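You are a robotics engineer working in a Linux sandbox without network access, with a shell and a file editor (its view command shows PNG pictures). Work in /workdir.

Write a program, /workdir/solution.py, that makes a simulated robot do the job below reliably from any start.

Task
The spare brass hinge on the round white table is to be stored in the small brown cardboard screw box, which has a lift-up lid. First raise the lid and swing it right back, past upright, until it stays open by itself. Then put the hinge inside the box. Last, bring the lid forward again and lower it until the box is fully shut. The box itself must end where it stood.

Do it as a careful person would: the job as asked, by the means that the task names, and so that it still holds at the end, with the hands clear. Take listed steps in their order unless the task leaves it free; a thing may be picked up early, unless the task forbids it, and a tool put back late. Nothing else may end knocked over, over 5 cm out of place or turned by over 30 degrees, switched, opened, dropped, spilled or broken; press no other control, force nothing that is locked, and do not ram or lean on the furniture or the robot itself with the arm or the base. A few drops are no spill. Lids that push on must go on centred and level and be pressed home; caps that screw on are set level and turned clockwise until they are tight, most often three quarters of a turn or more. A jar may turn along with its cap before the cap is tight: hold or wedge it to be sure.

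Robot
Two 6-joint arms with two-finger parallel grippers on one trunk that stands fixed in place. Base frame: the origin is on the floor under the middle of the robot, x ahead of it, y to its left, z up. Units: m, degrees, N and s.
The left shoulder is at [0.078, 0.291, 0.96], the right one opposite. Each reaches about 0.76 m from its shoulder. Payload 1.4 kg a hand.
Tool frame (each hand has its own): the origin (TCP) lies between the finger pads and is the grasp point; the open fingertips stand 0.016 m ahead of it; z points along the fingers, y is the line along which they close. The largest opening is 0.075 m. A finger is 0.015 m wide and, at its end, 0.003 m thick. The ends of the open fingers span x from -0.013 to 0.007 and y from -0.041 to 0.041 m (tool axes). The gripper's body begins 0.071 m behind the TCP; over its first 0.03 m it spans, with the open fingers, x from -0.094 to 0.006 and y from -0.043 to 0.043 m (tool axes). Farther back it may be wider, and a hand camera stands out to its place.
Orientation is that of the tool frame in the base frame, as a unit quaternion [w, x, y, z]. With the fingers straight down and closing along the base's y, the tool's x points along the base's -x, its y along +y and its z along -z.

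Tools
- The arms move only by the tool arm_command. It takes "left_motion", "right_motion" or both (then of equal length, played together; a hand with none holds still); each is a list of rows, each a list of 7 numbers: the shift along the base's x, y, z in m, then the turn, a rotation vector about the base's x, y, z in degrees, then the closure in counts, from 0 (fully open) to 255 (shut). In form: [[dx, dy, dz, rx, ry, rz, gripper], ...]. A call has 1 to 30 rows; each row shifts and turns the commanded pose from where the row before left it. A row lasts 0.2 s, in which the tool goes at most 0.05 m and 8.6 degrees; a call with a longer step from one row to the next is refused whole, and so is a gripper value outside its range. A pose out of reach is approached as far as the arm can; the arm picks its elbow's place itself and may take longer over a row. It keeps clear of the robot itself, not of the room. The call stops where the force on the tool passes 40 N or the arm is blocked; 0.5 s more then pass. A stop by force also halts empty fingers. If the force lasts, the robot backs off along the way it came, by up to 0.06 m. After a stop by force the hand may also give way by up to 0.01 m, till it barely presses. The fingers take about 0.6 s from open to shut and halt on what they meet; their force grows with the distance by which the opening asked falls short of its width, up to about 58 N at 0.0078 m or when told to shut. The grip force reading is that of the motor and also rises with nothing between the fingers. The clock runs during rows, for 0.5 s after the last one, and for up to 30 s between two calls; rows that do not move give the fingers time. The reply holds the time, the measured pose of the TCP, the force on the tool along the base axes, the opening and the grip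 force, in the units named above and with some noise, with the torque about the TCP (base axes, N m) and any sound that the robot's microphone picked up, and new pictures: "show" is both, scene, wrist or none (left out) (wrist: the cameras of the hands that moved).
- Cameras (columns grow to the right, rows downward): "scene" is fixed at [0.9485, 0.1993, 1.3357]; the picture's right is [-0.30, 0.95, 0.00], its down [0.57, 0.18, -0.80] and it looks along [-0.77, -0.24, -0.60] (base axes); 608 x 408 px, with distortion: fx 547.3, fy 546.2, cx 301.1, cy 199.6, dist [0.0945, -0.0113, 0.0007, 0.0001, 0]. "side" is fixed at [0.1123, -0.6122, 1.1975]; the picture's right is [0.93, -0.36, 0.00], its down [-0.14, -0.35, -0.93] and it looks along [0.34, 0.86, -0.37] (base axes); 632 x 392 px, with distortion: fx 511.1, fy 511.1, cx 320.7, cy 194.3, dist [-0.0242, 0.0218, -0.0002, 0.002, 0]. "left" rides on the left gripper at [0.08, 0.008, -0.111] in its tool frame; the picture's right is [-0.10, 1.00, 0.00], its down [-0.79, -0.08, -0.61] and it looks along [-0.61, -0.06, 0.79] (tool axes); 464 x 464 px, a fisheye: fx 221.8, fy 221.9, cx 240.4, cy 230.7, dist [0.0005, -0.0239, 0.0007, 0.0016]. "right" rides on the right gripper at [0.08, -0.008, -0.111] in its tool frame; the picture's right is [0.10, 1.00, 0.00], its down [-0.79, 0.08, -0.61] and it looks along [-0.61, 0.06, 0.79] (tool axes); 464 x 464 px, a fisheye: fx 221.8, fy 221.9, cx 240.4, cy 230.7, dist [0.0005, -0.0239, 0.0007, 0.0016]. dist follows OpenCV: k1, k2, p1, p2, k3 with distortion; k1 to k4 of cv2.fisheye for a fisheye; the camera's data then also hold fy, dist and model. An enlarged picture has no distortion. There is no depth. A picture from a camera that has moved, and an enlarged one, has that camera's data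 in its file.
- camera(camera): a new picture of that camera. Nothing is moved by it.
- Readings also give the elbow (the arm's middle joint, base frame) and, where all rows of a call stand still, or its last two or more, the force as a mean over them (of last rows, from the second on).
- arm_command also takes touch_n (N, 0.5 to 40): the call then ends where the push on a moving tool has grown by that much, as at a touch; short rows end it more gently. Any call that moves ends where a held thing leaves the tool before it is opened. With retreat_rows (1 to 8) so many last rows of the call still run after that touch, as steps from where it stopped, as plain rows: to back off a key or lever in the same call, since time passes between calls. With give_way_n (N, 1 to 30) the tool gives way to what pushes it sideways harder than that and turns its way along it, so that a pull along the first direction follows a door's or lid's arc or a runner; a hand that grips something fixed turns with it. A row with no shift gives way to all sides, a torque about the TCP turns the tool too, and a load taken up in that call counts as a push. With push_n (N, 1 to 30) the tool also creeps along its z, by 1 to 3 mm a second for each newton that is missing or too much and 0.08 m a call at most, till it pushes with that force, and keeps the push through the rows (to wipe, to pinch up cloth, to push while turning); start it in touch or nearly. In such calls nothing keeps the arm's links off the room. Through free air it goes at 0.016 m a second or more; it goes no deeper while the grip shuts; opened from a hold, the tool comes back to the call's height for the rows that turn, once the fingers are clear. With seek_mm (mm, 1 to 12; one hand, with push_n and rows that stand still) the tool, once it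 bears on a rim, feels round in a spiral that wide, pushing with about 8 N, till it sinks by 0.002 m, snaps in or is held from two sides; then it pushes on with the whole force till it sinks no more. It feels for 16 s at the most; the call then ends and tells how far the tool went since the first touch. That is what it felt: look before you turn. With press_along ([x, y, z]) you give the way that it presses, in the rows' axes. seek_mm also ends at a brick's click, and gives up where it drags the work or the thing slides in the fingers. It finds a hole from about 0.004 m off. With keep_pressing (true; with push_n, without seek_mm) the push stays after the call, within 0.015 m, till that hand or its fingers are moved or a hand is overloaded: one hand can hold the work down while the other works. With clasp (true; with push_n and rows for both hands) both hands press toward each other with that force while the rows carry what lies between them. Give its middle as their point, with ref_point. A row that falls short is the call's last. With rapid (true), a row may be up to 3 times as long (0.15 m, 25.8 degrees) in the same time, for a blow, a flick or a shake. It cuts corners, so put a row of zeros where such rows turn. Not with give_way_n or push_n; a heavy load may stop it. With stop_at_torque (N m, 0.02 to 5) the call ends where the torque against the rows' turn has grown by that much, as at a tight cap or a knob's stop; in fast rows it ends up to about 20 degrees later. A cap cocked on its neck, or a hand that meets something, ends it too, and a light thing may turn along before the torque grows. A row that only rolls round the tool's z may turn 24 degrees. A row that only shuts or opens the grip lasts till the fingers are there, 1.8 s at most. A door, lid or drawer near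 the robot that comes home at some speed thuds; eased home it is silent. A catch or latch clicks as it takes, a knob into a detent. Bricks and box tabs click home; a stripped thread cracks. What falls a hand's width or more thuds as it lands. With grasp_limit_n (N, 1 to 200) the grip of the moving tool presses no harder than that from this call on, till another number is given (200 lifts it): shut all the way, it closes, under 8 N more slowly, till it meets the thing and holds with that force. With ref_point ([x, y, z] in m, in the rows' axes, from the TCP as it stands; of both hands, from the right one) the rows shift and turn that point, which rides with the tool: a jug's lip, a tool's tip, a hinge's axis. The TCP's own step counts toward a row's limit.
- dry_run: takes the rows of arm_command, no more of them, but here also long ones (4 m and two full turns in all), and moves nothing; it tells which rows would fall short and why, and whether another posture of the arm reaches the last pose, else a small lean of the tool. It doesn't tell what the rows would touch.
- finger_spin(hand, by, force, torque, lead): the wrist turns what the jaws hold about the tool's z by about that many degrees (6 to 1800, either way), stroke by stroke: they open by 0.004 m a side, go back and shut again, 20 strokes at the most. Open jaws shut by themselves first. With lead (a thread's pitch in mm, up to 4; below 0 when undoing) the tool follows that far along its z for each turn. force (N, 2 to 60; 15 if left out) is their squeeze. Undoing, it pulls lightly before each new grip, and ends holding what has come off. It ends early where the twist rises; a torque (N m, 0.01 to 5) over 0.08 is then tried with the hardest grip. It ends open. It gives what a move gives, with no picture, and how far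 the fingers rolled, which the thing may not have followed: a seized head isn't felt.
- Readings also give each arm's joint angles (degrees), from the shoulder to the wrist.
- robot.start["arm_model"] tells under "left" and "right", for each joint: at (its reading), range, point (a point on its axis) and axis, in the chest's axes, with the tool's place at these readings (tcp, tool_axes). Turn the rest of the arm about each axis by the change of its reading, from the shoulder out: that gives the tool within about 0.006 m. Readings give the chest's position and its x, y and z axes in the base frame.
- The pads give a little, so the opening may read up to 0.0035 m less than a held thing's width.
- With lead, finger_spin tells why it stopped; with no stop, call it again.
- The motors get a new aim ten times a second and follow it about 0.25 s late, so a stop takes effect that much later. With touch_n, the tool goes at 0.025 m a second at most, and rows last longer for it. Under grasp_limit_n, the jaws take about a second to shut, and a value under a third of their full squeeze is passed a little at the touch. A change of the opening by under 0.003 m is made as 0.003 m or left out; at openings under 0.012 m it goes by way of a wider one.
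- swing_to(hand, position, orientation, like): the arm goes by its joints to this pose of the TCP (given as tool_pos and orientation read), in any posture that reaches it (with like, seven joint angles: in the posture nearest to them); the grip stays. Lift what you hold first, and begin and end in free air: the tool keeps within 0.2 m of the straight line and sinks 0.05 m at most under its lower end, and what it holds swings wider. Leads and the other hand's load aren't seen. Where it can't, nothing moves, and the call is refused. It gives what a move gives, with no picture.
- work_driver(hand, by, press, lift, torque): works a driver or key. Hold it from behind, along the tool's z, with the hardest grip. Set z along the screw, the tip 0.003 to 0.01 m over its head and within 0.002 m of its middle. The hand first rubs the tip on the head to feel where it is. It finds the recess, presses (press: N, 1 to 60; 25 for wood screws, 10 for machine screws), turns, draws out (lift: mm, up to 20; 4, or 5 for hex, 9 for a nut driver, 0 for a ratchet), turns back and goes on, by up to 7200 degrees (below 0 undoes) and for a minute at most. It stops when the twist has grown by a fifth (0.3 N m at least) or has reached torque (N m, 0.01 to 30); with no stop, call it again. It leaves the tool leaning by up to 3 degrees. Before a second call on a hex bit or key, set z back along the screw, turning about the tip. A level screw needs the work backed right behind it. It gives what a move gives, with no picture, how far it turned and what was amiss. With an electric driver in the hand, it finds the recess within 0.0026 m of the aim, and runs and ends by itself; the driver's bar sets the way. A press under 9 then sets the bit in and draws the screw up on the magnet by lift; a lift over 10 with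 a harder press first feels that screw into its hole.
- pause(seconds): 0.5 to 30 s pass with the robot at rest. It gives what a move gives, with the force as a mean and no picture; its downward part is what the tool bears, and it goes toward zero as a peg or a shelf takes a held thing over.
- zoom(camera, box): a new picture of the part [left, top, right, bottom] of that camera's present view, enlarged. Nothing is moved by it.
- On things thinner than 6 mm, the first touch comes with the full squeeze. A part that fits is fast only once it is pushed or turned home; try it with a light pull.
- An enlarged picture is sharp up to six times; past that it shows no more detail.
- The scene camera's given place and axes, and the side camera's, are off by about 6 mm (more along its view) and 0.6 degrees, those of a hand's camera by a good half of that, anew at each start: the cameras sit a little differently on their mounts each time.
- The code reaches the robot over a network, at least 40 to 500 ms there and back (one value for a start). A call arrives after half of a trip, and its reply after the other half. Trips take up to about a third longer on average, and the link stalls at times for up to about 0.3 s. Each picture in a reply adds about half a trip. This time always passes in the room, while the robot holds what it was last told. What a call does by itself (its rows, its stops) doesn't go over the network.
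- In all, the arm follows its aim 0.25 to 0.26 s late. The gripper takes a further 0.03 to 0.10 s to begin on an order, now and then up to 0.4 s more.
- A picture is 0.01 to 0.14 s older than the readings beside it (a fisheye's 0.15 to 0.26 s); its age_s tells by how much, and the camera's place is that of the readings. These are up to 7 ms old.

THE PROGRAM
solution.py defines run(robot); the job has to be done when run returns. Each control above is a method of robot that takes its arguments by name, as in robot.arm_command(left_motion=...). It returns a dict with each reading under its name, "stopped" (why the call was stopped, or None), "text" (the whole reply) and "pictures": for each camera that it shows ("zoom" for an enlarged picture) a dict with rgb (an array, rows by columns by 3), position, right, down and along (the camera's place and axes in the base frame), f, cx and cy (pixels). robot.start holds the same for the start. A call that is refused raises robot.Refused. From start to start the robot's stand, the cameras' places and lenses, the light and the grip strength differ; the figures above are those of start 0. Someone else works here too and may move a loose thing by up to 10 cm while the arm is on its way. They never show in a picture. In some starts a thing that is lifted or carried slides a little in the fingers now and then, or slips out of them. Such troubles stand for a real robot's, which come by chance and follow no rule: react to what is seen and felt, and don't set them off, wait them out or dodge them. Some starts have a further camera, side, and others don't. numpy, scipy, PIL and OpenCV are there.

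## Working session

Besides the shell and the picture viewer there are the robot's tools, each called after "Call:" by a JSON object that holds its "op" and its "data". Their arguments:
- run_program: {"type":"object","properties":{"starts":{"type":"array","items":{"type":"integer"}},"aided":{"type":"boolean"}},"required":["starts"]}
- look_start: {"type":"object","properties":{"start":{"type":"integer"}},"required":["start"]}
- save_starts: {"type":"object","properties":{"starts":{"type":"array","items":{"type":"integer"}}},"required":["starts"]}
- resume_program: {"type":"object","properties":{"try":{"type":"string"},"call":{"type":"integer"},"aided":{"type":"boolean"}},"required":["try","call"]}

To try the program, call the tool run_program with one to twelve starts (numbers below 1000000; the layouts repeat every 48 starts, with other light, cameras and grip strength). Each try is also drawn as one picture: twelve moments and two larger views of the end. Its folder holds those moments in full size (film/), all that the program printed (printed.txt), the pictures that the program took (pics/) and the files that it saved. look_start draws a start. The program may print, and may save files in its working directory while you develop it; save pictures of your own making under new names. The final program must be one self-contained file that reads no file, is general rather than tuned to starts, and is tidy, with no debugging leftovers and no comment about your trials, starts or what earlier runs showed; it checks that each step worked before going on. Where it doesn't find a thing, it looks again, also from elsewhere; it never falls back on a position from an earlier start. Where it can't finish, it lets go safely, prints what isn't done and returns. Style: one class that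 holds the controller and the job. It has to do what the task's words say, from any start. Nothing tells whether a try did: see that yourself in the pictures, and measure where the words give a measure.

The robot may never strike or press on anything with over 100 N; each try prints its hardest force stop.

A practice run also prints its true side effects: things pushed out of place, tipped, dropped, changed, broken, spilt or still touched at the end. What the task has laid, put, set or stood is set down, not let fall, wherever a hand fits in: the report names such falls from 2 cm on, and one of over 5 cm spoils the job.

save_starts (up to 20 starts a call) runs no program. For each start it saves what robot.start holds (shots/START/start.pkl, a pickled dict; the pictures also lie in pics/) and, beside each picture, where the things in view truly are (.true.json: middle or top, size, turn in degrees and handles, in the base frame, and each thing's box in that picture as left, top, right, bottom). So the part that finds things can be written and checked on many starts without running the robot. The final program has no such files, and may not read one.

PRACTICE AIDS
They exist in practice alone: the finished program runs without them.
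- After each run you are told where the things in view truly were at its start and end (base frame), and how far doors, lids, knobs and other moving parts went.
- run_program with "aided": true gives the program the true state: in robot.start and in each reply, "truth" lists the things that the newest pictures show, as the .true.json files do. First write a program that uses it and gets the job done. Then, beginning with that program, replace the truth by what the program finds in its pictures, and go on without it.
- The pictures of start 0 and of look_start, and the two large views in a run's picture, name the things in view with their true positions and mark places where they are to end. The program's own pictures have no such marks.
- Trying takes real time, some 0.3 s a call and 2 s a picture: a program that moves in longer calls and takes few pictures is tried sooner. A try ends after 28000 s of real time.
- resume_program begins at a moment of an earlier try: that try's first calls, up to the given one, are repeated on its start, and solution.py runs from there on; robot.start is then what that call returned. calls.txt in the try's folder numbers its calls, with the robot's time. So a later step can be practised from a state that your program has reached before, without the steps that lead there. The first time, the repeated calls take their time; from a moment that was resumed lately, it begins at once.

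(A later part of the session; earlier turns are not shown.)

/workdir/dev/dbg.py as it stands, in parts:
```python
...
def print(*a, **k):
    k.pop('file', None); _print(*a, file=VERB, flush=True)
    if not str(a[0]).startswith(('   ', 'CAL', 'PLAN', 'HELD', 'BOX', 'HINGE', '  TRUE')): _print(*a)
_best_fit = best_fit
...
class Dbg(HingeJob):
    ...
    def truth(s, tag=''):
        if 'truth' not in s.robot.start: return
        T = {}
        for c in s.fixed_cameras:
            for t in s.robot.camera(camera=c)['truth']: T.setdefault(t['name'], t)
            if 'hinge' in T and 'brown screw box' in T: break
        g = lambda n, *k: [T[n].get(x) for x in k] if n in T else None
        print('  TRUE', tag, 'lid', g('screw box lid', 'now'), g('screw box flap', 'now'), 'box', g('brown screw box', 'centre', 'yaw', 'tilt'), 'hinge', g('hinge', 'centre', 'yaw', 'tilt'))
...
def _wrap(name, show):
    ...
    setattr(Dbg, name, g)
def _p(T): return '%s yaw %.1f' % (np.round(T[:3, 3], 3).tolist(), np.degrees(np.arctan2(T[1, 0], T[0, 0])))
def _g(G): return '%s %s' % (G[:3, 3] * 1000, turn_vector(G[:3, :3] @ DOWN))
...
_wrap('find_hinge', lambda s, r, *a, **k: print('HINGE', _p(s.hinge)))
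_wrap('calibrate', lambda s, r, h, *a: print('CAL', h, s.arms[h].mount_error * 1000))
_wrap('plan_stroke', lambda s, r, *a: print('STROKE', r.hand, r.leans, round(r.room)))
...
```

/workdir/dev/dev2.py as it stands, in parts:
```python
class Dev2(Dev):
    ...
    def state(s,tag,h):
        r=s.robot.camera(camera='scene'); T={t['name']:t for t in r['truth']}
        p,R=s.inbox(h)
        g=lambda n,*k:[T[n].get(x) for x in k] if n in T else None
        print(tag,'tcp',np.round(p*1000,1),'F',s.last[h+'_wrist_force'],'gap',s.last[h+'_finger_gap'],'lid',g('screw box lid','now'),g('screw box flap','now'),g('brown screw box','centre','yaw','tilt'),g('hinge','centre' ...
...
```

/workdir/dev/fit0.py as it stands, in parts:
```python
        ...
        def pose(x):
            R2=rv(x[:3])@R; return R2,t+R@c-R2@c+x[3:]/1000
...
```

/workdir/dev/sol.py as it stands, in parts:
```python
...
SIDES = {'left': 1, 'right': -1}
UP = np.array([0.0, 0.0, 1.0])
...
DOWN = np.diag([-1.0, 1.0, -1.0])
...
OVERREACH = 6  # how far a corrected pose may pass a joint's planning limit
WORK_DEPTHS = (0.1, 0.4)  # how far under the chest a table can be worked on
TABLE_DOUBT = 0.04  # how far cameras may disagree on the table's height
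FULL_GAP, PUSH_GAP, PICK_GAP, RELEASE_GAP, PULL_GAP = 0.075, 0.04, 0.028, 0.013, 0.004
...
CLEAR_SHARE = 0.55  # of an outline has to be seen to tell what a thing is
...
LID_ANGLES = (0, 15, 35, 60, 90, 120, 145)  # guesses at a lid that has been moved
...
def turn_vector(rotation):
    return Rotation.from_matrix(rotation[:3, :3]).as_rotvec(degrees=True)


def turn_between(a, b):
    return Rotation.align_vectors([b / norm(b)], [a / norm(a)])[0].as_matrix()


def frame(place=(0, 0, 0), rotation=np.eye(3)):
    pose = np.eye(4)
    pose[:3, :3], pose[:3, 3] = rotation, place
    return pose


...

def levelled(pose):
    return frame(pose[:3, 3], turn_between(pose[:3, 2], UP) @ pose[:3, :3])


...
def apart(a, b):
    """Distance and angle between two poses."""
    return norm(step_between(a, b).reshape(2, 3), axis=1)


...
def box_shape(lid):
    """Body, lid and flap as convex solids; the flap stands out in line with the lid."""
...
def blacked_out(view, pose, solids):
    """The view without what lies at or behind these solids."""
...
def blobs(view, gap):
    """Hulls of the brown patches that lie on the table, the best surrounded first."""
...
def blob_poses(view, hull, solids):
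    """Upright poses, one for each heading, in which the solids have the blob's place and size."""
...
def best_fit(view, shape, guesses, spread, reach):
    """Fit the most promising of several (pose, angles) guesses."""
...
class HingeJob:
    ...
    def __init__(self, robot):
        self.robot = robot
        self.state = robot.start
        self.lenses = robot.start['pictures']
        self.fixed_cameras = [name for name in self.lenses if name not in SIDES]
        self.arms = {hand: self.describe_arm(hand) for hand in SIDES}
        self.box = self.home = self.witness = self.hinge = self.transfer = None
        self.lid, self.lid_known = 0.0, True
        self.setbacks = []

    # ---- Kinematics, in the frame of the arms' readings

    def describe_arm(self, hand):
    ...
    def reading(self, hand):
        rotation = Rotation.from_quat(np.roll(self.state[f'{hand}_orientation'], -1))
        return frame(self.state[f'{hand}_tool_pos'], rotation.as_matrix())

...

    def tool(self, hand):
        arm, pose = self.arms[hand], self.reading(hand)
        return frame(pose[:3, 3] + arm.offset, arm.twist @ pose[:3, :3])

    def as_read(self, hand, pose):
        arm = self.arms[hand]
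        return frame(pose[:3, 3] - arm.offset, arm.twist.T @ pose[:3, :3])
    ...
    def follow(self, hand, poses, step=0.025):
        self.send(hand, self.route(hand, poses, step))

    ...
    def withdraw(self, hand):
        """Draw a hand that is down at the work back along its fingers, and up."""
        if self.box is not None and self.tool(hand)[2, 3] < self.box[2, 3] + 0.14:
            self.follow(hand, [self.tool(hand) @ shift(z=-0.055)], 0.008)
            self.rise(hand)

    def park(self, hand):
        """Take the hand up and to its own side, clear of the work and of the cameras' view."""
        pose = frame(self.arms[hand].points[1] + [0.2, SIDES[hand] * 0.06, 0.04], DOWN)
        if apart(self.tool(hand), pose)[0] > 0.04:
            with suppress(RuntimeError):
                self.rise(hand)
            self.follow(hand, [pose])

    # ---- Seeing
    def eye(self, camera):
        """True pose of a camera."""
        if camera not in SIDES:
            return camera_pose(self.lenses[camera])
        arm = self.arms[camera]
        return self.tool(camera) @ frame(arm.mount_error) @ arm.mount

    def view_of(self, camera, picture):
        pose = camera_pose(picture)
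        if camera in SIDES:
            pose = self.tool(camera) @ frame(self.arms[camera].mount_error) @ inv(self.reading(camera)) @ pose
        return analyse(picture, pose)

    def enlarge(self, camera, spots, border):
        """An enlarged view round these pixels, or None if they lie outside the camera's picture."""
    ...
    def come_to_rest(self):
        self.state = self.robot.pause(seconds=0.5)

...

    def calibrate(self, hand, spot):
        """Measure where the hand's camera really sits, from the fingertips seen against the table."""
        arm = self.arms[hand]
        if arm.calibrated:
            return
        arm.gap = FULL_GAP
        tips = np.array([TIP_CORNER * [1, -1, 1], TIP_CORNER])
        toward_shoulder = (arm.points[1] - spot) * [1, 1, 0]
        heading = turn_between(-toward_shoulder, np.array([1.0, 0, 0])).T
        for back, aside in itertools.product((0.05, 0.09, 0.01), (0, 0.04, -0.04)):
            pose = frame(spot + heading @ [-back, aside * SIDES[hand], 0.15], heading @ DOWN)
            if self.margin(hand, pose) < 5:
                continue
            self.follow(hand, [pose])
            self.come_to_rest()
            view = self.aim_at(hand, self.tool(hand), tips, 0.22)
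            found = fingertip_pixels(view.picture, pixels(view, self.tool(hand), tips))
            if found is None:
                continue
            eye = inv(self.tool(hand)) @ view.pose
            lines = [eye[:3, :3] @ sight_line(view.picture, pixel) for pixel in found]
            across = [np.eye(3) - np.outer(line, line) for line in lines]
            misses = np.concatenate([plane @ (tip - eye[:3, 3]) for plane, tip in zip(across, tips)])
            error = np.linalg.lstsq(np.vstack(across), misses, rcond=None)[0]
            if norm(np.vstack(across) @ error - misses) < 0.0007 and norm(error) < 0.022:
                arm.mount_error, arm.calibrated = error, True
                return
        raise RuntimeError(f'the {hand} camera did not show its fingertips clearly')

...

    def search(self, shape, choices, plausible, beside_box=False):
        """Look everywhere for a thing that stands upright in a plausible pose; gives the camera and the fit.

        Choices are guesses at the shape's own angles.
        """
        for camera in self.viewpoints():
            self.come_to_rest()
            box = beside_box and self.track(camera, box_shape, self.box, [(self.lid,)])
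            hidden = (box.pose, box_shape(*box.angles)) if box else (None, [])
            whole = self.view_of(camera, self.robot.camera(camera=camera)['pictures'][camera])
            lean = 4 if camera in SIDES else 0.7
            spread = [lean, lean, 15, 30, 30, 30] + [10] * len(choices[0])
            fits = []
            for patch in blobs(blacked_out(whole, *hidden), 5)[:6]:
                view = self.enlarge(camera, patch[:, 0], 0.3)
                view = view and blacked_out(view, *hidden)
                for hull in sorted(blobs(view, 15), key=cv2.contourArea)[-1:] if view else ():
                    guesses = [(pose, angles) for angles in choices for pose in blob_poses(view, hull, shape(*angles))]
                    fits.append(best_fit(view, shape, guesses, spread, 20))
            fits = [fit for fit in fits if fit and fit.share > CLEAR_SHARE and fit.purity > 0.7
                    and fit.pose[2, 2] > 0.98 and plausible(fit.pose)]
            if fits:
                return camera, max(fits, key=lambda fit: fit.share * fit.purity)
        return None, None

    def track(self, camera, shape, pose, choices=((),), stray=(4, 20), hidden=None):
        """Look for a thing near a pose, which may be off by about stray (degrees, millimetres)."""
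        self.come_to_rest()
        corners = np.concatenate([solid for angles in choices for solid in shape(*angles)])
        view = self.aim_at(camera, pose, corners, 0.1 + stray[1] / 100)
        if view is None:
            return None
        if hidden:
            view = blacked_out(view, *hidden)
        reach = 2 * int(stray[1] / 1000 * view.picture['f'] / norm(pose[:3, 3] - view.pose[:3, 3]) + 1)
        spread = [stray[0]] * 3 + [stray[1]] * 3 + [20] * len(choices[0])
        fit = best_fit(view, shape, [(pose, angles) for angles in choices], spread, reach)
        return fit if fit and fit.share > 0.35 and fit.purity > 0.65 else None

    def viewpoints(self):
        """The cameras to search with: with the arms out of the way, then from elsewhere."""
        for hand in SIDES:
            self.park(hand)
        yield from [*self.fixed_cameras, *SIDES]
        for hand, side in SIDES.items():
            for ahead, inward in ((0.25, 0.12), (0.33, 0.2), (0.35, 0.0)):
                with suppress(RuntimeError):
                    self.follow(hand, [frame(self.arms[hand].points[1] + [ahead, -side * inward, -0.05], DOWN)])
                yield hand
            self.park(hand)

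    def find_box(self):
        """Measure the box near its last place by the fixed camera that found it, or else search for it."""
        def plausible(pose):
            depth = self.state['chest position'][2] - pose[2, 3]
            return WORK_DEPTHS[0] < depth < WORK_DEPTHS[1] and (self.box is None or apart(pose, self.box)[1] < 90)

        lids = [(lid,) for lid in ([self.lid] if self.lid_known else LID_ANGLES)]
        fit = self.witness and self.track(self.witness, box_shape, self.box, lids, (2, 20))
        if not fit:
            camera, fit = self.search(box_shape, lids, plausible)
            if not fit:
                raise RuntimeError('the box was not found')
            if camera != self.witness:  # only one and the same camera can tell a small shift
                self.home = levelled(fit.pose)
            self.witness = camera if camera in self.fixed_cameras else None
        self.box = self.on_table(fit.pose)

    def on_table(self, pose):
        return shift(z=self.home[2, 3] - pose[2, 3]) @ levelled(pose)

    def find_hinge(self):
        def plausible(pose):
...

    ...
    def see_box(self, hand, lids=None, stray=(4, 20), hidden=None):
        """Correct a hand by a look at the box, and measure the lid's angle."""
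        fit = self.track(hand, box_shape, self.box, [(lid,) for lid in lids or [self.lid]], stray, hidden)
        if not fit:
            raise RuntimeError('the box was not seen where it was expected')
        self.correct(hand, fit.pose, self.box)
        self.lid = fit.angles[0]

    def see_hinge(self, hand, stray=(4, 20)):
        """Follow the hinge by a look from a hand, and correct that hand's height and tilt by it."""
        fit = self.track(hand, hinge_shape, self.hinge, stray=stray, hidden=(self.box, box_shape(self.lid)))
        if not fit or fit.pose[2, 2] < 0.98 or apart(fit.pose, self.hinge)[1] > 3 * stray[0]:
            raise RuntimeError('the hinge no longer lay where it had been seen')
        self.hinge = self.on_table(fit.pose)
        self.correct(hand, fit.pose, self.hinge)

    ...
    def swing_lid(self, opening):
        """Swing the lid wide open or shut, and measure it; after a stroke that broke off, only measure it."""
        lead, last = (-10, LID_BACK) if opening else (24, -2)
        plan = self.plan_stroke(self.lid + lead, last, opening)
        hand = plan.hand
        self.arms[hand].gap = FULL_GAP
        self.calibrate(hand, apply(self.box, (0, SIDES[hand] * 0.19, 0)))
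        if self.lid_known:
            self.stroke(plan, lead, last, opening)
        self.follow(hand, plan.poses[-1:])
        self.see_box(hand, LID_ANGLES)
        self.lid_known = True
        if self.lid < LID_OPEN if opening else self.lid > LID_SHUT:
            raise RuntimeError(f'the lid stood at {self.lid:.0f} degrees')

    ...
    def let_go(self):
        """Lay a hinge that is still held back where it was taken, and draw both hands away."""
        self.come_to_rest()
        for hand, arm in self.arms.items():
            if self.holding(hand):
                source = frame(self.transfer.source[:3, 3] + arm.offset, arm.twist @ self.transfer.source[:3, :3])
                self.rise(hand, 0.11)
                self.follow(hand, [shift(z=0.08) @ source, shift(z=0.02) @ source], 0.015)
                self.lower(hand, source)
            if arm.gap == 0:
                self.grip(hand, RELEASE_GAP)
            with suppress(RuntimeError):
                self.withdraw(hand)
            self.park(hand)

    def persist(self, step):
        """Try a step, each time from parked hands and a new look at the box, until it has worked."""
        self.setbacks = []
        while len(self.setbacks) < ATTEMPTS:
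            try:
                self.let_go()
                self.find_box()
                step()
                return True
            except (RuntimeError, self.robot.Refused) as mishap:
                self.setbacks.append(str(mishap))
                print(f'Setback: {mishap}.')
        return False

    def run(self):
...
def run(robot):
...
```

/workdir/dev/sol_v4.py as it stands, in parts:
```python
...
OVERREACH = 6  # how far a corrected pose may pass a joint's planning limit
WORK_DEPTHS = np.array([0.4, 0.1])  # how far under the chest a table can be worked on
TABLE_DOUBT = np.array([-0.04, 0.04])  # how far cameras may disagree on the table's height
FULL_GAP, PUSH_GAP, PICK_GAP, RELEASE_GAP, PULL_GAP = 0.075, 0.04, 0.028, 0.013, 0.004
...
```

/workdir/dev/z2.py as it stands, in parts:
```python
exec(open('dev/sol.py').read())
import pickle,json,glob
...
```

View /workdir/pics/m2.png

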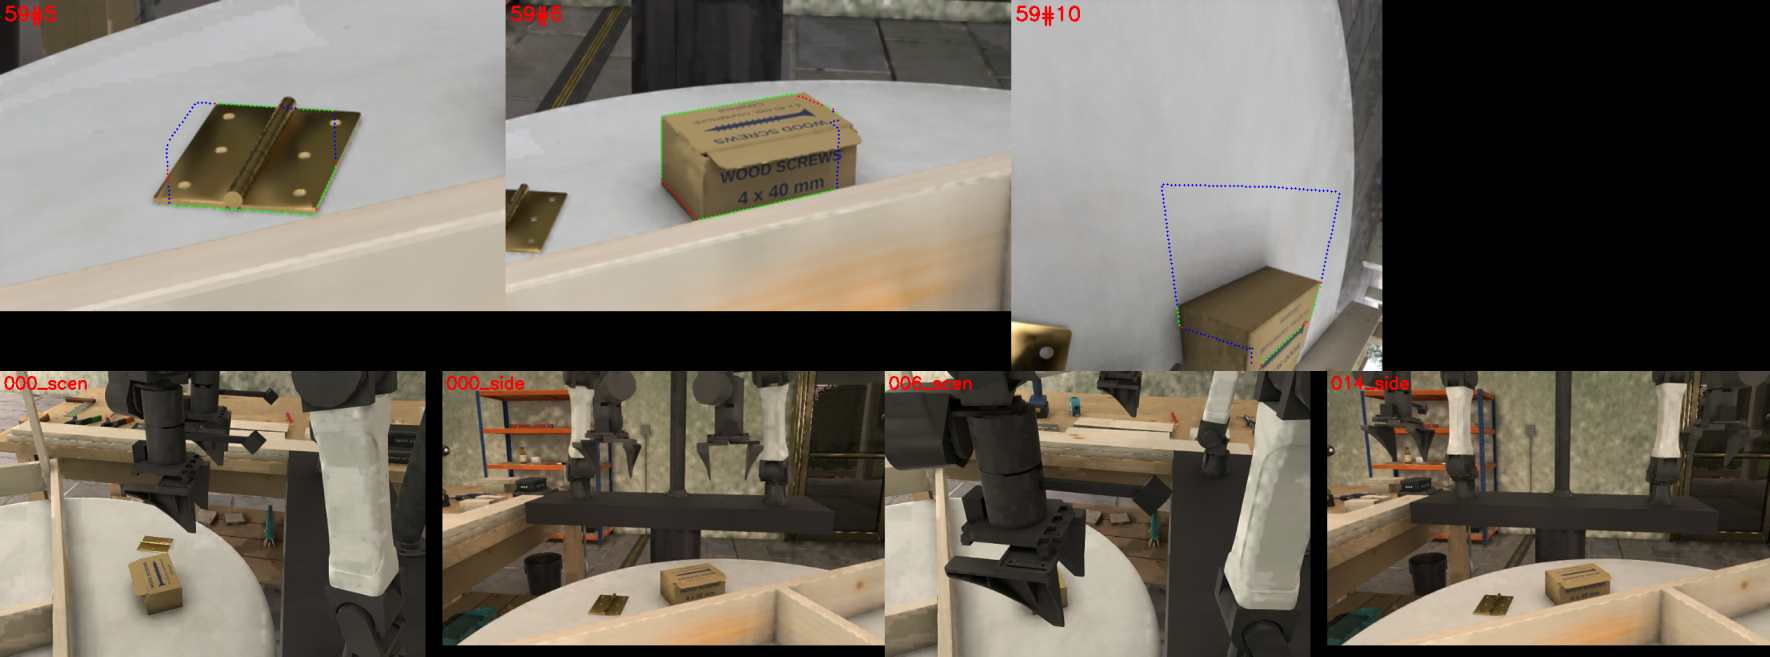

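```bash
cd /workdir; python3 - <<'E'
s=open('dev/sol.py').read()
def rep(a,b):
    global s
    assert s.count(a)==1,(a,s.count(a)); s=s.replace(a,b)
rep("        self.setbacks = []\n\n    # ---- Kin","        self.setbacks = []\n        self.misses = {box_shape: 0, hinge_shape: 0}  # close looks in a row that did not find the thing\n\n    # ---- Kin")
a=s.index("    def search(self"); b=s.index("    def track(self")
s=s[:a]+'''    def survey(self, camera, shape, choices, beside_box):
        """Fit a shape to each brown patch that a camera sees; choices are guesses at the shape's own angles."""
        self.come_to_rest()
        box = beside_box and self.track(camera, box_shape, self.box, [(self.lid,)])
        hidden = (box.pose, box_shape(*box.angles)) if box else (None, [])
        whole = self.view_of(camera, self.robot.camera(camera=camera)['pictures'][camera])
        lean = 4 if camera in SIDES else 0.7
        spread = [lean, lean, 15, 30, 30, 30] + [10] * len(choices[0])
        for patch in blobs(blacked_out(whole, *hidden), 5)[:6]:
            view = self.enlarge(camera, patch[:, 0], 0.3)
            view = view and blacked_out(view, *hidden)
            for hull in sorted(blobs(view, 15), key=cv2.contourArea)[-1:] if view else ():
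                guesses = [(pose, angles) for angles in choices for pose in blob_poses(view, hull, shape(*angles))]
                fit = best_fit(view, shape, guesses, spread, 20)
                if fit and fit.share > CLEAR_SHARE and fit.purity > 0.7 and fit.pose[2, 2] > 0.98:
                    yield fit

    def search(self, shape, choices, plausible, beside_box=False):
        """Look from place to place for a thing in a plausible pose; gives the camera that saw it best and the fit.

        A doubtful fit is taken only if the next cameras do no better. Where close looks keep missing
        the thing, the first cameras are passed over.
        """
        found = []
        passed = max(self.misses[shape] - 1, 0) % 6
        for number, camera in enumerate(itertools.islice(self.viewpoints(), passed, None)):
            found += [(camera, fit) for fit in self.survey(camera, shape, choices, beside_box) if plausible(fit.pose)]
            found.sort(key=lambda item: -item[1].share * item[1].purity)
            if found and found[0][1].purity > 0.9 - 0.04 * number:
                break
        return found[0] if found else (None, None)

'''+s[b:]
rep("""            return WORK_DEPTHS[0] < depth < WORK_DEPTHS[1] and (self.box is None or apart(pose, self.box)[1] < 90)

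""","""            return WORK_DEPTHS[0] < depth < WORK_DEPTHS[1] and (not trusted or apart(pose, self.box)[1] < 90)

        trusted = self.box is not None and self.misses[box_shape] < 2
""")
rep("fit = self.witness and self.track(self.witness","fit = trusted and self.witness and self.track(self.witness")
rep("if camera != self.witness:  # only","if camera != self.witness or not trusted:  # only")
rep("""        if not fit:
            raise RuntimeError('the box was not seen where it was expected')
""","""        if not fit:
            self.misses[box_shape] += 1
            raise RuntimeError('the box was not seen where it was expected')
        self.misses[box_shape] = 0
""")
rep("""            raise RuntimeError('the hinge no longer lay where it had been seen')
""","""            self.misses[hinge_shape] += 1
            raise RuntimeError('the hinge no longer lay where it had been seen')
        self.misses[hinge_shape] = 0
""")
open('dev/sol.py','w').write(s)
d=open('dev/dbg.py').read()
d=d.replace("for c in s.fixed_cameras:","for c in [c for c in s.lenses if c not in SIDES]:")
d=d.replace("def _p(T)","_wrap('search', lambda s, r, *a, **k: r[1] and print('FOUND', a[0].__name__[:3], r[0], np.round(r[1].pose[:3, 3] * 1000), turn_vector(r[1].pose), round(r[1].share, 2), round(r[1].purity, 2)))\ndef _p(T)").replace("'CAL', 'PLAN'","'CAL', 'FOUND', 'PLAN'")
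open('dev/dbg.py','w').write(d)
E
cat > dev/m24.py <<'E'

def MAIN(j):
    j.fixed_cameras = []
    j.run()
E
awk 'length>120{print FILENAME":"FNR": "length}' dev/sol.py; cat dev/sol.py dev/dbg.py dev/m24.py > solution.py
```

```text
(no output)
```

Call:
{"op": "run_program", "data": {"starts": [59,12,13,14], "aided": true}}

```text
start 59: the program ran to its end; ended at 266 s after 192 calls; force stops 0; side effects: none; picture: runs/041_start59/film.png
truly, at the start (base frame, m): screw box lid middle [0.408, 0.069, 0.771], turned to -0.0 degrees (shut 0.0, open 150.0); hinge middle [0.47, -0.076, 0.723], turned 90.0 degrees; brown screw box middle [0.41, 0.07, 0.745], turned 120.0 degrees; screw box flap middle [0.446, 0.091, 0.77], turned to 4.0 degrees (shut 90.0, open 0.0)
truly, at the end (base frame, m): screw box lid middle [0.408, 0.064, 0.771], turned to -0.0 degrees (shut 0.0, open 150.0); hinge middle [0.399, 0.059, 0.735], turned -147.0 degrees; brown screw box middle [0.41, 0.065, 0.745], turned 123.0 degrees; corner block middle [0.08, -0.645, 0.822], turned 98.0 degrees; short rail middle [0.36, -0.65, 0.81], turned -179.0 degrees; long rail middle [0.515, -0.531, 0.83], turned 180.0 degrees; corner block middle [0.005, -0.65, 0.822], turned 85.0 degrees; long rail middle [0.53, -0.528, 0.81], turned -180.0 degrees; screw box flap middle [0.445, 0.088, 0.771], turned to 1.4 degrees (shut 90.0, open 0.0); short rail middle [0.35, -0.765, 0.81], turned 177.0 degrees; green cordless drill chuck middle [0.034, -0.793, 1.002], turned to -0.0 degrees (shut 0.0, open 360.0)
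truly, parts that move: screw box lid turns from 0 (shut) to 150 (open) degrees: -0 at the start, -0 to 147.2 on the way, -0 at the end; screw box flap turns from 90 (shut) to 0 (open) degrees: 4 at the start, 0 to 4 on the way, 1.4 at the end; green cordless drill chuck turns from 0 (shut) to 360 (open) degrees: -0 at the start, -0 to -0 on the way, -0 at the end
STROKE left (70, 68) 11
LID 148.2
STROKE left (70, 62) 9
Setback: the left arm stopped: out of reach.
STROKE left (68, 55) 9
LID -0.3
The hinge is in the shut box.

start 12: the program ran to its end; ended at 312 s after 274 calls; force stops 0; side effects: none; picture: runs/041_start12/film.png
truly, at the start (base frame, m): screw box lid middle [0.458, 0.069, 0.771], turned to -0.0 degrees (shut 0.0, open 150.0); hinge middle [0.52, -0.076, 0.723], turned 90.0 degrees; brown screw box middle [0.46, 0.07, 0.745], turned 120.0 degrees; screw box flap middle [0.496, 0.091, 0.77], turned to 4.0 degrees (shut 90.0, open 0.0)
truly, at the end (base frame, m): screw box lid middle [0.405, 0.037, 0.787], turned to 150.0 degrees (shut 0.0, open 150.0); hinge middle [0.503, -0.049, 0.723], turned -172.0 degrees; brown screw box middle [0.459, 0.069, 0.745], turned 121.0 degrees; screw box flap middle [0.372, 0.017, 0.81], turned to 2.1 degrees (shut 90.0, open 0.0); wood screw middle [0.477, 0.049, 0.727], turned 121.0 degrees; wood screw middle [0.495, 0.057, 0.727], turned 120.0 degrees; wood screw middle [0.461, 0.037, 0.727], turned 121.0 degrees; wood screw middle [0.47, 0.041, 0.727], turned -61.0 degrees; wood screw middle [0.485, 0.055, 0.727], turned -61.0 degrees; wood screw middle [0.451, 0.033, 0.727], turned -61.0 degrees; wood screw middle [0.467, 0.104, 0.727], turned 121.0 degrees; wood screw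 middle [0.448, 0.097, 0.727], turned 121.0 degrees; wood screw middle [0.433, 0.084, 0.727], turned 121.0 degrees; wood screw middle [0.459, 0.099, 0.727], turned -59.0 degrees; wood screw middle [0.441, 0.089, 0.727], turned -61.0 degrees; wood screw middle [0.423, 0.081, 0.727], turned -58.0 degrees
truly, parts that move: screw box lid turns from 0 (shut) to 150 (open) degrees: -0 at the start, -0 to 150 on the way, 150 at the end; screw box flap turns from 90 (shut) to 0 (open) degrees: 4 at the start, 2.1 to 4 on the way, 2.1 at the end
STROKE left (70, 68) 29
LID 150.1
Setback: the right arm stopped: out of reach.
Setback: the right arm stopped: stopped in row 20 (right hand): the held thing left the tool; the commanded pose is now the measured one.
Setback: the right arm stopped: out of reach.
Setback: the right arm stopped: out of reach.
Setback: a pose is beyond the reach of the right arm.
Setback: a pose is beyond the reach of the right arm.
Setback: a pose is beyond the reach of the right arm.
Setback: a pose is beyond the reach of the right arm.
Setback: a pose is beyond the reach of the right arm.
Setback: a pose is beyond the reach of the right arm.
Setback: a pose is beyond the reach of the right arm.
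Setback: a pose is beyond the reach of the right arm.
Setback: a pose is beyond the reach of the right arm.
Setback: a pose is beyond the reach of the right arm.
Setback: a pose is beyond the reach of the right arm.
Not done: putting the hinge into the box, shutting the lid, leaving the box where it stood

start 13: the program ran to its end; ended at 176 s after 155 calls; force stops 0; side effects: none; picture: runs/041_start13/film.png
truly, at the start (base frame, m): screw box lid middle [0.372, -0.204, 0.771], turned to -0.0 degrees (shut 0.0, open 150.0); hinge middle [0.314, -0.351, 0.723], turned 45.0 degrees; brown screw box middle [0.375, -0.205, 0.745], turned 75.0 degrees; screw box flap middle [0.415, -0.216, 0.77], turned to 4.0 degrees (shut 90.0, open 0.0)
truly, at the end (base frame, m): screw box lid middle [0.372, -0.201, 0.771], turned to -0.0 degrees (shut 0.0, open 150.0); hinge middle [0.362, -0.197, 0.735], turned 164.0 degrees; brown screw box middle [0.374, -0.201, 0.745], turned 74.0 degrees; screw box flap middle [0.414, -0.213, 0.771], turned to 1.4 degrees (shut 90.0, open 0.0); long rail middle [0.024, -0.704, 0.83], turned 135.0 degrees
truly, parts that move: screw box lid turns from 0 (shut) to 150 (open) degrees: -0 at the start, -0 to 145.1 on the way, -0 at the end; screw box flap turns from 90 (shut) to 0 (open) degrees: 4 at the start, 0 to 4 on the way, 1.4 at the end
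STROKE right (70, 68) 16
LID 146.5
STROKE right (68, 55) 19
LID -0.3
The hinge is in the shut box.

start 14: the program ran to its end; ended at 343 s after 303 calls; force stops 0; side effects: none; picture: runs/041_start14/film.png
truly, at the start (base frame, m): screw box lid middle [0.358, 0.019, 0.771], turned to -0.0 degrees (shut 0.0, open 150.0); hinge middle [0.42, -0.126, 0.723], turned 90.0 degrees; brown screw box middle [0.36, 0.02, 0.745], turned 120.0 degrees; screw box flap middle [0.396, 0.041, 0.77], turned to 4.0 degrees (shut 90.0, open 0.0)
truly, at the end (base frame, m): screw box lid middle [0.354, 0.017, 0.771], turned to -0.0 degrees (shut 0.0, open 150.0); hinge middle [0.369, 0.025, 0.735], turned 28.0 degrees; brown screw box middle [0.356, 0.019, 0.745], turned 118.0 degrees; long rail middle [0.465, -0.581, 0.83], turned 180.0 degrees; long rail middle [0.48, -0.578, 0.81], turned -180.0 degrees; screw box flap middle [0.392, 0.038, 0.771], turned to 1.4 degrees (shut 90.0, open 0.0); short rail middle [0.31, -0.7, 0.81], turned -179.0 degrees
truly, parts that move: screw box lid turns from 0 (shut) to 150 (open) degrees: -0 at the start, -0 to 142.5 on the way, -0 at the end; screw box flap turns from 90 (shut) to 0 (open) degrees: 4 at the start, 0 to 4 on the way, 1.4 at the end
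STROKE left (70, 62) 7
Setback: the left arm stopped: out of reach.
STROKE left (68, 55) 8
Setback: the box was not seen where it was expected.
STROKE left (68, 55) 8
Setback: the box was not seen where it was expected.
STROKE left (50, 36) 12
LID 143.7
Setback: the hinge no longer lay where it had been seen.
Setback: the hinge no longer lay where it had been seen.
STROKE right (55, 42) 12
LID -0.5
The hinge is in the shut box.
```

```bash
cd /workdir; for n in 59 12 13 14; do echo == $n; grep "^FOUND\|^PLAN\|^Setback\|^STROKE\|^CAL" runs/041_start$n/verbose.txt | grep -v "^CAL" | cut -c1-120 | head -24; done; grep -h -B3 "FAIL.*out of reach" runs/041_start12/verbose.txt | cut -c1-170 | head -16
```

```text
== 59
FOUND box left [440.  77. 723.] [-1.4 -2.4 32.5] 0.98 0.98
STROKE left (70, 68) 11
FOUND box left [459.  95. 709.] [ 2.  -2.  33.3] 0.83 0.97
FOUND hin left [528. -57. 709.] [ 1.2 -1.   1.5] 0.8 0.94
PLAN ('right', '[-0.8  0.  18.7] [  0. -20.   0.]', array([-11.8, -11.8,  89.4]), 26)
FOUND box right [466. 115. 723.] [ 0.1 -1.9 32.3] 0.83 0.99
STROKE left (70, 62) 9
Setback: the left arm stopped: out of reach.
FOUND box left [490. 128. 712.] [ 1.2 -0.7 34.1] 0.58 0.99
STROKE left (68, 55) 9
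FOUND box right [466. 111. 724.] [ 0.4 -1.9 34.8] 0.99 0.99
== 12
FOUND box right [494.  51. 711.] [-1.3 -0.2 26.9] 0.99 0.99
STROKE left (70, 68) 29
FOUND box left [494.  59. 695.] [ 2.3 -1.5 27.9] 0.73 0.97
FOUND hin left [ 547. -116.  708.] [-1.   0.7 -3.3] 0.83 0.98
PLAN ('right', '[-3.7  0.  18.4] [  0. -30.   0.]', array([-11.8, -11.8,  89.4]), 31)
Setback: the right arm stopped: out of reach.
FOUND box left [494.  59. 696.] [ 2.3 -1.5 27.9] 0.74 0.99
FOUND hin right [ 589. -144.  703.] [-1.8 -2.1 -3.9] 0.94 0.99
PLAN ('right', '[-0.8  0.  18.7] [  0. -20.   0.]', array([-11.8, -11.8,  89.4]), 27)
Setback: the right arm stopped: stopped in row 20 (right hand): the held thing left the tool; the commanded pose is now 
Setback: the right arm stopped: out of reach.
FOUND box right [538.  22. 683.] [-3.1 -0.8 27.3] 0.79 0.99
Setback: the right arm stopped: out of reach.
FOUND box right [579. -17. 678.] [-2.3 -0.8 26.3] 0.78 0.99
Setback: a pose is beyond the reach of the right arm.
Setback: a pose is beyond the reach of the right arm.
Setback: a pose is beyond the reach of the right arm.
Setback: a pose is beyond the reach of the right arm.
Setback: a pose is beyond the reach of the right arm.
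Setback: a pose is beyond the reach of the right arm.
Setback: a pose is beyond the reach of the right arm.
Setback: a pose is beyond the reach of the right arm.
Setback: a pose is beyond the reach of the right arm.
Setback: a pose is beyond the reach of the right arm.
== 13
FOUND box left [ 390. -223.  744.] [ -2.8  -2.4 -15. ] 0.96 0.96
STROKE right (70, 68) 16
FOUND box left [ 389. -222.  743.] [ -2.2  -2.6 -15.6] 0.56 0.98
FOUND hin right [ 326. -382.  745.] [ -1.1  -3.  135.7] 0.99 0.99
PLAN ('right', '[ 0.  0. 18.] [  0.   0. 180.]', array([ 11.8, -11.8, -89.4]), 44)
FOUND box right [ 399. -217.  751.] [ -0.4  -1.1 -16.2] 0.93 0.99
STROKE right (68, 55) 19
FOUND box left [ 389. -219.  744.] [ -2.5  -2.7 -16. ] 1.0 1.0
== 14
FOUND box left [398.  18. 733.] [-3.1 -3.4 33.4] 0.99 1.0
STROKE left (70, 62) 7
Setback: the left arm stopped: out of reach.
FOUND box left [437.  52. 732.] [ 1.5 -2.3 37.5] 0.89 0.92
STROKE left (68, 55) 8
Setback: the box was not seen where it was expected.
FOUND box left [435.  51. 732.] [ 1.5 -2.3 37.2] 0.91 0.93
STROKE left (68, 55) 8
Setback: the box was not seen where it was expected.
FOUND box right [363.  26. 714.] [ 0.1  0.5 32. ] 0.98 0.98
STROKE left (50, 36) 12
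FOUND box right [363.  24. 713.] [-0.6  0.5 32. ] 0.84 0.97
FOUND hin left [ 477. -102.  681.] [ 1.8 -3.3  3.3] 0.96 0.96
PLAN ('right', '[ 0.  0. 18.] [0. 0. 0.]', array([-11.8, -11.8,  89.4]), 18)
Setback: the hinge no longer lay where it had been seen.
FOUND box right [357.  19. 705.] [-1.3  0.5 31.5] 0.86 0.98
FOUND hin left [ 476. -102.  682.] [ 1.9 -3.2  3.1] 0.94 0.94
PLAN ('right', '[ 0.  0. 18.] [0. 0. 0.]', array([-11.8, -11.8,  89.4]), 19)
Setback: the hinge no longer lay where it had been seen.
FOUND box right [355.  11. 698.] [-1.4  0.3 31.1] 0.83 0.96
FOUND hin right [ 418. -147.  703.] [-0.3  0.   0.9] 0.98 0.98
PLAN ('right', '[ 0.  0. 18.] [0. 0. 0.]', array([ 11.8, -11.8, -89.4]), 19)
FOUND box right [360.   9. 699.] [-0.9 -1.  30.9] 0.78 0.91
STROKE right (55, 42) 12
   fit#37 hinge n=94 share 0.54 purity 0.96 []
HELD [-6.2 -0.9 21.1] [  4.  -30.6  -0.9] 0.0056
   go r t=145 [ -1.6  -6.2 110.5] err [ -2.3 -15.6  -7.6] [-0.5  0.3 -0.2] lag [0. 0. 0. 0. 0. 0.] Fz -0.7 gap 0.0056
   FAIL put_hinge the right arm stopped: out of reach
--
Setback: the right arm stopped: stopped in row 20 (right hand): the held thing left the tool; the commanded pose is now the measured one.
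   go r t=258 [ -22.9 -137.5  152.1] err [-4.4 -0.6 -4.4] [-0.3  1.2 -0.1] lag [-0.2 -1.1 -0.  -0.4 -0.6 -0.3] Fz -1.8 gap 0.013
   go r t=262 [-383.2 -258.9  304.5] err [ 4.4  2.8 -0.4] [-0.1 -0.4  2. ] lag [0. 0. 0. 0. 0. 0.] Fz 0.1 gap 0.013
   FAIL let_go the right arm stopped: out of reach
--
   keep#70
   go r t=279 [ 13.7 -56.3 160. ] err [ 1.1 -1.2  1.1] [ 0.1 -0.1 -0.2] lag [ 0.4 -0.8  0.   0.1  0.4 -0.3] Fz 1.0 gap 0.013
   go r t=283 [-401.9 -210.2  317.4] err [26.2  6.1 -9.8] [-0.4 -2.2  6.4] lag [0. 0. 0. 0. 0. 0.] Fz 1.6 gap 0.013
   FAIL search the right arm stopped: out of reach
   FAIL find_hinge the right arm stopped: out of reach
```

```bash
cd /workdir; python3 - <<'E'
s=open('dev/sol.py').read()
def rep(a,b):
    global s
    assert s.count(a)==1,(a,s.count(a)); s=s.replace(a,b)
rep('''    def tool(self, hand):
        arm, pose = self.arms[hand], self.reading(hand)
        return frame(''','''    def tool(self, hand):
        return self.as_true(hand, self.reading(hand))

    def as_true(self, hand, pose):
        arm = self.arms[hand]
        return frame(''')
rep("        pose = frame(self.arms[hand].points[1] + [0.2, SIDES[hand] * 0.06, 0.04], DOWN)\n","        pose = self.by_shoulder(hand, 0.2, 0.06, 0.04)\n")
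rep("    def park(self, hand):\n",'''    def by_shoulder(self, hand, ahead, outward, up):
        return self.as_true(hand, frame(self.arms[hand].points[1] + [ahead, SIDES[hand] * outward, up], DOWN))

    def park(self, hand):
''')
rep("                source = frame(self.transfer.source[:3, 3] + arm.offset, arm.twist @ self.transfer.source[:3, :3])\n","                source = self.as_true(hand, self.transfer.source)\n")
a=s.index("    def survey(self"); b=s.index("    def track(self")
s=s[:a]+'''    def survey(self, camera, shape, choices):
        """Fit a shape to each brown patch that a camera sees; choices are guesses at the shape's own angles.

        The known box is left out of the picture, and ties what a camera sees to the box's frame.
        """
        self.come_to_rest()
        box = self.box is not None and self.track(
            camera, box_shape, self.box, [(self.lid,)], (2, 20) if camera == self.witness else (4, 45))
        hidden = (box.pose, box_shape(*box.angles)) if box else (None, [])
        whole = self.view_of(camera, self.robot.camera(camera=camera)['pictures'][camera])
        lean = 4 if camera in SIDES else 0.7
        spread = [lean, lean, 15, 30, 30, 30] + [10] * len(choices[0])
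        for patch in blobs(blacked_out(whole, *hidden), 5)[:6]:
            view = self.enlarge(camera, patch[:, 0], 0.3)
            view = view and blacked_out(view, *hidden)
            for hull in sorted(blobs(view, 15), key=cv2.contourArea)[-1:] if view else ():
                guesses = [(pose, angles) for angles in choices for pose in blob_poses(view, hull, shape(*angles))]
                fit = best_fit(view, shape, guesses, spread, 20)
                if fit and fit.share > CLEAR_SHARE and fit.purity > 0.7 and fit.pose[2, 2] > 0.98:
                    if box and camera != self.witness:
                        fit.pose = self.box @ inv(box.pose) @ fit.pose
                    elif camera in SIDES:
                        fit.pose = levelled(fit.pose, view.pose[:3, 3])
                    yield fit

    def search(self, shape, choices, heights):
        """Look from place to place for a thing that stands between two heights; gives the camera and the fit.

        A doubtful fit is taken only if the next cameras do no better. Where close looks keep missing
        the thing, the first cameras are passed over.
        """
        found = []
        passed = max(self.misses[shape] - 2, 0) % 6
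        for number, camera in enumerate(itertools.islice(self.viewpoints(), passed, None)):
            found += [(camera, fit) for fit in self.survey(camera, shape, choices)
                      if heights[0] < fit.pose[2, 3] < heights[1]]
            found.sort(key=lambda item: -item[1].share * item[1].purity)
            if found and found[0][1].purity > 0.9 - 0.04 * number:
                break
        return found[0] if found else (None, None)

'''+s[b:]
a=s.index("    def viewpoints(self"); b=s.index("    def on_table(self")
s=s[:a]+'''    def viewpoints(self):
        """The cameras to search with: the fixed ones, the parked hands', and then the hands' from elsewhere."""
        yield from self.fixed_cameras
        for hand in SIDES:
            self.park(hand)
        yield from SIDES
        for hand in SIDES:
            for ahead, outward in ((0.25, -0.12), (0.33, -0.2), (0.35, 0.0)):
                with suppress(RuntimeError):
                    self.follow(hand, [self.by_shoulder(hand, ahead, outward, -0.05)])
                yield hand
                yield from self.fixed_cameras if outward else ()
            self.park(hand)

    def find_box(self):
        """Follow the box by the fixed camera that found it; search afresh where close looks keep missing it."""
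        lids = [(lid,) for lid in ([self.lid] if self.lid_known else LID_ANGLES)]
        if self.box is None or self.misses[box_shape] > 1:
            self.box = None
            for arm in self.arms.values():
                arm.offset, arm.twist = np.zeros(3), np.eye(3)
            camera, fit = self.search(box_shape, lids, self.state['chest position'][2] - WORK_DEPTHS)
            if not fit:
                raise RuntimeError('the box was not found')
            self.box = self.home = levelled(fit.pose)
            self.witness = camera if camera in self.fixed_cameras else None
        elif self.witness:
            fit = self.track(self.witness, box_shape, self.box, lids, (2, 20))
            if fit and fit.share > CLEAR_SHARE:
                self.box = self.on_table(fit.pose)

'''+s[b:]
rep('''        def plausible(pose):
            return abs(pose[2, 3] - self.box[2, 3]) < TABLE_DOUBT

        fit = self.search(hinge_shape, [()], plausible, beside_box=True)[1]
''','''        fit = self.search(hinge_shape, [()], self.box[2, 3] + TABLE_DOUBT)[1]
''')
rep("WORK_DEPTHS = (0.1, 0.4)  #","WORK_DEPTHS = np.array([0.4, 0.1])  #")
rep("TABLE_DOUBT = 0.04  #","TABLE_DOUBT = np.array([-0.04, 0.04])  #")
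rep('''def levelled(pose):
    return frame(pose[:3, 3], turn_between(pose[:3, 2], UP) @ pose[:3, :3])
''','''def levelled(pose, pivot=None):
    """A pose turned upright about a point, or else about its own origin."""
    pivot = pose[:3, 3] if pivot is None else pivot
    return frame(pivot, turn_between(pose[:3, 2], UP)) @ frame(-pivot) @ pose
''')
rep('''        """Correct a hand by a look at the box, and measure the lid's angle."""
''','''        """Correct a hand by a look at the box, and measure the lid's angle; after a miss it looks wider."""
        stray = (4, 40) if self.misses[box_shape] else stray
''')
rep('''            with suppress(RuntimeError):
                self.withdraw(hand)
            self.park(hand)
''','''            with suppress(RuntimeError):
                self.withdraw(hand)
            self.park(hand)
''')
rep('''                self.let_go()
                self.find_box()
                step()
''','''                if self.box is not None:
                    self.let_go()
                self.find_box()
                step()
''')
rep('''    def calibrate(self, hand, spot):
        """Measure where the hand's camera really sits, from the fingertips seen against the table."""
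        arm = self.arms[hand]
''','''    def make_ready(self, hand, spot):
        """Park the other hand, and measure where this one's camera sits by its fingertips seen over a spot."""
        self.park(next(other for other in SIDES if other != hand))
        arm = self.arms[hand]
''')
s=s.replace("self.calibrate(","self.make_ready(")
open('dev/sol.py','w').write(s)
d=open('dev/dbg.py').read()
d=d.replace("_wrap('calibrate'","_wrap('make_ready'")
open('dev/dbg.py','w').write(d)
E
awk 'length>120{print FILENAME":"FNR": "length}' dev/sol.py; grep -n "make_ready\|def persist" -A1 dev/sol.py | head -40
```

```text
580:    def make_ready(self, hand, spot):
581-        """Park the other hand, and measure where this one's camera sits by its fingertips seen over a spot."""
--
801:        self.make_ready(hand, apply(self.box, (0, SIDES[hand] * 0.19, 0)))
802-        if self.lid_known:
--
853:        self.make_ready(hand, plan.poses[-1][:3, 3] - [0, 0, 0.07])
854-        self.arms[hand].gap = PULL_GAP
--
919:        self.make_ready(plan.hand, self.hinge[:3, 3])
920-        self.hinge_in_box(plan)  # this look corrects the hand for the box
--
947:        self.make_ready(hand, apply(self.box, (0, SIDES[hand] * 0.19, 0)))
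948-        self.arms[hand].gap = PUSH_GAP
--
982:    def persist(self, step):
983-        """Try a step, each time from parked hands and a new look at the box, until it has worked."""
```

```bash
cd /workdir; python3 - <<'E'
s=open('dev/sol.py').read()
def rep(a,b):
    global s
    assert s.count(a)==1,(a,s.count(a)); s=s.replace(a,b)
rep('''    def make_ready(self, hand, spot):
        """Park the other hand, and measure where this one's camera sits by its fingertips seen over a spot."""
        self.park(next(other for other in SIDES if other != hand))
''','''    def calibrate(self, hand, spot):
        """Measure where the hand's camera really sits, from the fingertips seen against the table."""
''')
s=s.replace("self.make_ready(","self.calibrate(")
rep('''        The known box is left out of the picture, and ties what a camera sees to the box's frame.
''','''        A known box is left out of the picture, and is the reference for what a hand's camera sees.
''')
rep("(2, 20) if camera == self.witness else (4, 45))","(4, 45 if camera in SIDES else 20))")
rep('''                    if box and camera != self.witness:
                        fit.pose = self.box @ inv(box.pose) @ fit.pose
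                    elif camera in SIDES:
                        fit.pose = levelled(fit.pose, view.pose[:3, 3])
''','''                    if camera in SIDES:
                        fit.pose = self.box @ inv(box.pose) @ fit.pose if box else levelled(fit.pose, view.pose[:3, 3])
''')
rep('''                break
        return found[0]''','''                break
        for hand in SIDES:
            self.park(hand)
        return found[0]''')
rep("                yield from self.fixed_cameras if outward else ()\n","")
rep('''        """Correct a hand by a look at the box, and measure the lid's angle; after a miss it looks wider."""
        stray = (4, 40) if self.misses[box_shape] else stray
''','''        """Correct a hand by a look at the box, and measure the lid's angle."""
''')
rep('''        """Look for a thing near a pose, which may be off by about stray (degrees, millimetres)."""
        self.come_to_rest()
''','''        """Look for a thing near a pose, which may be off by about stray (degrees, millimetres), more after a miss."""
        self.come_to_rest()
        stray = (4, 45) if self.misses[shape] else stray
''')
rep('''        yield from self.fixed_cameras
        for hand in SIDES:
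            self.park(hand)
        yield from SIDES
        for hand in SIDES:
''','''        yield from self.fixed_cameras
        for hand in SIDES:
            self.park(hand)
            yield hand
        for hand in SIDES:
''')
open('dev/sol.py','w').write(s)
d=open('dev/dbg.py').read()
d=d.replace("_wrap('make_ready'","_wrap('calibrate'")
open('dev/dbg.py','w').write(d)
E
awk 'length>120{print FILENAME":"FNR": "length}' dev/sol.py; cat dev/sol.py dev/dbg.py dev/m24.py > solution.py
```

```text
(no output)
```

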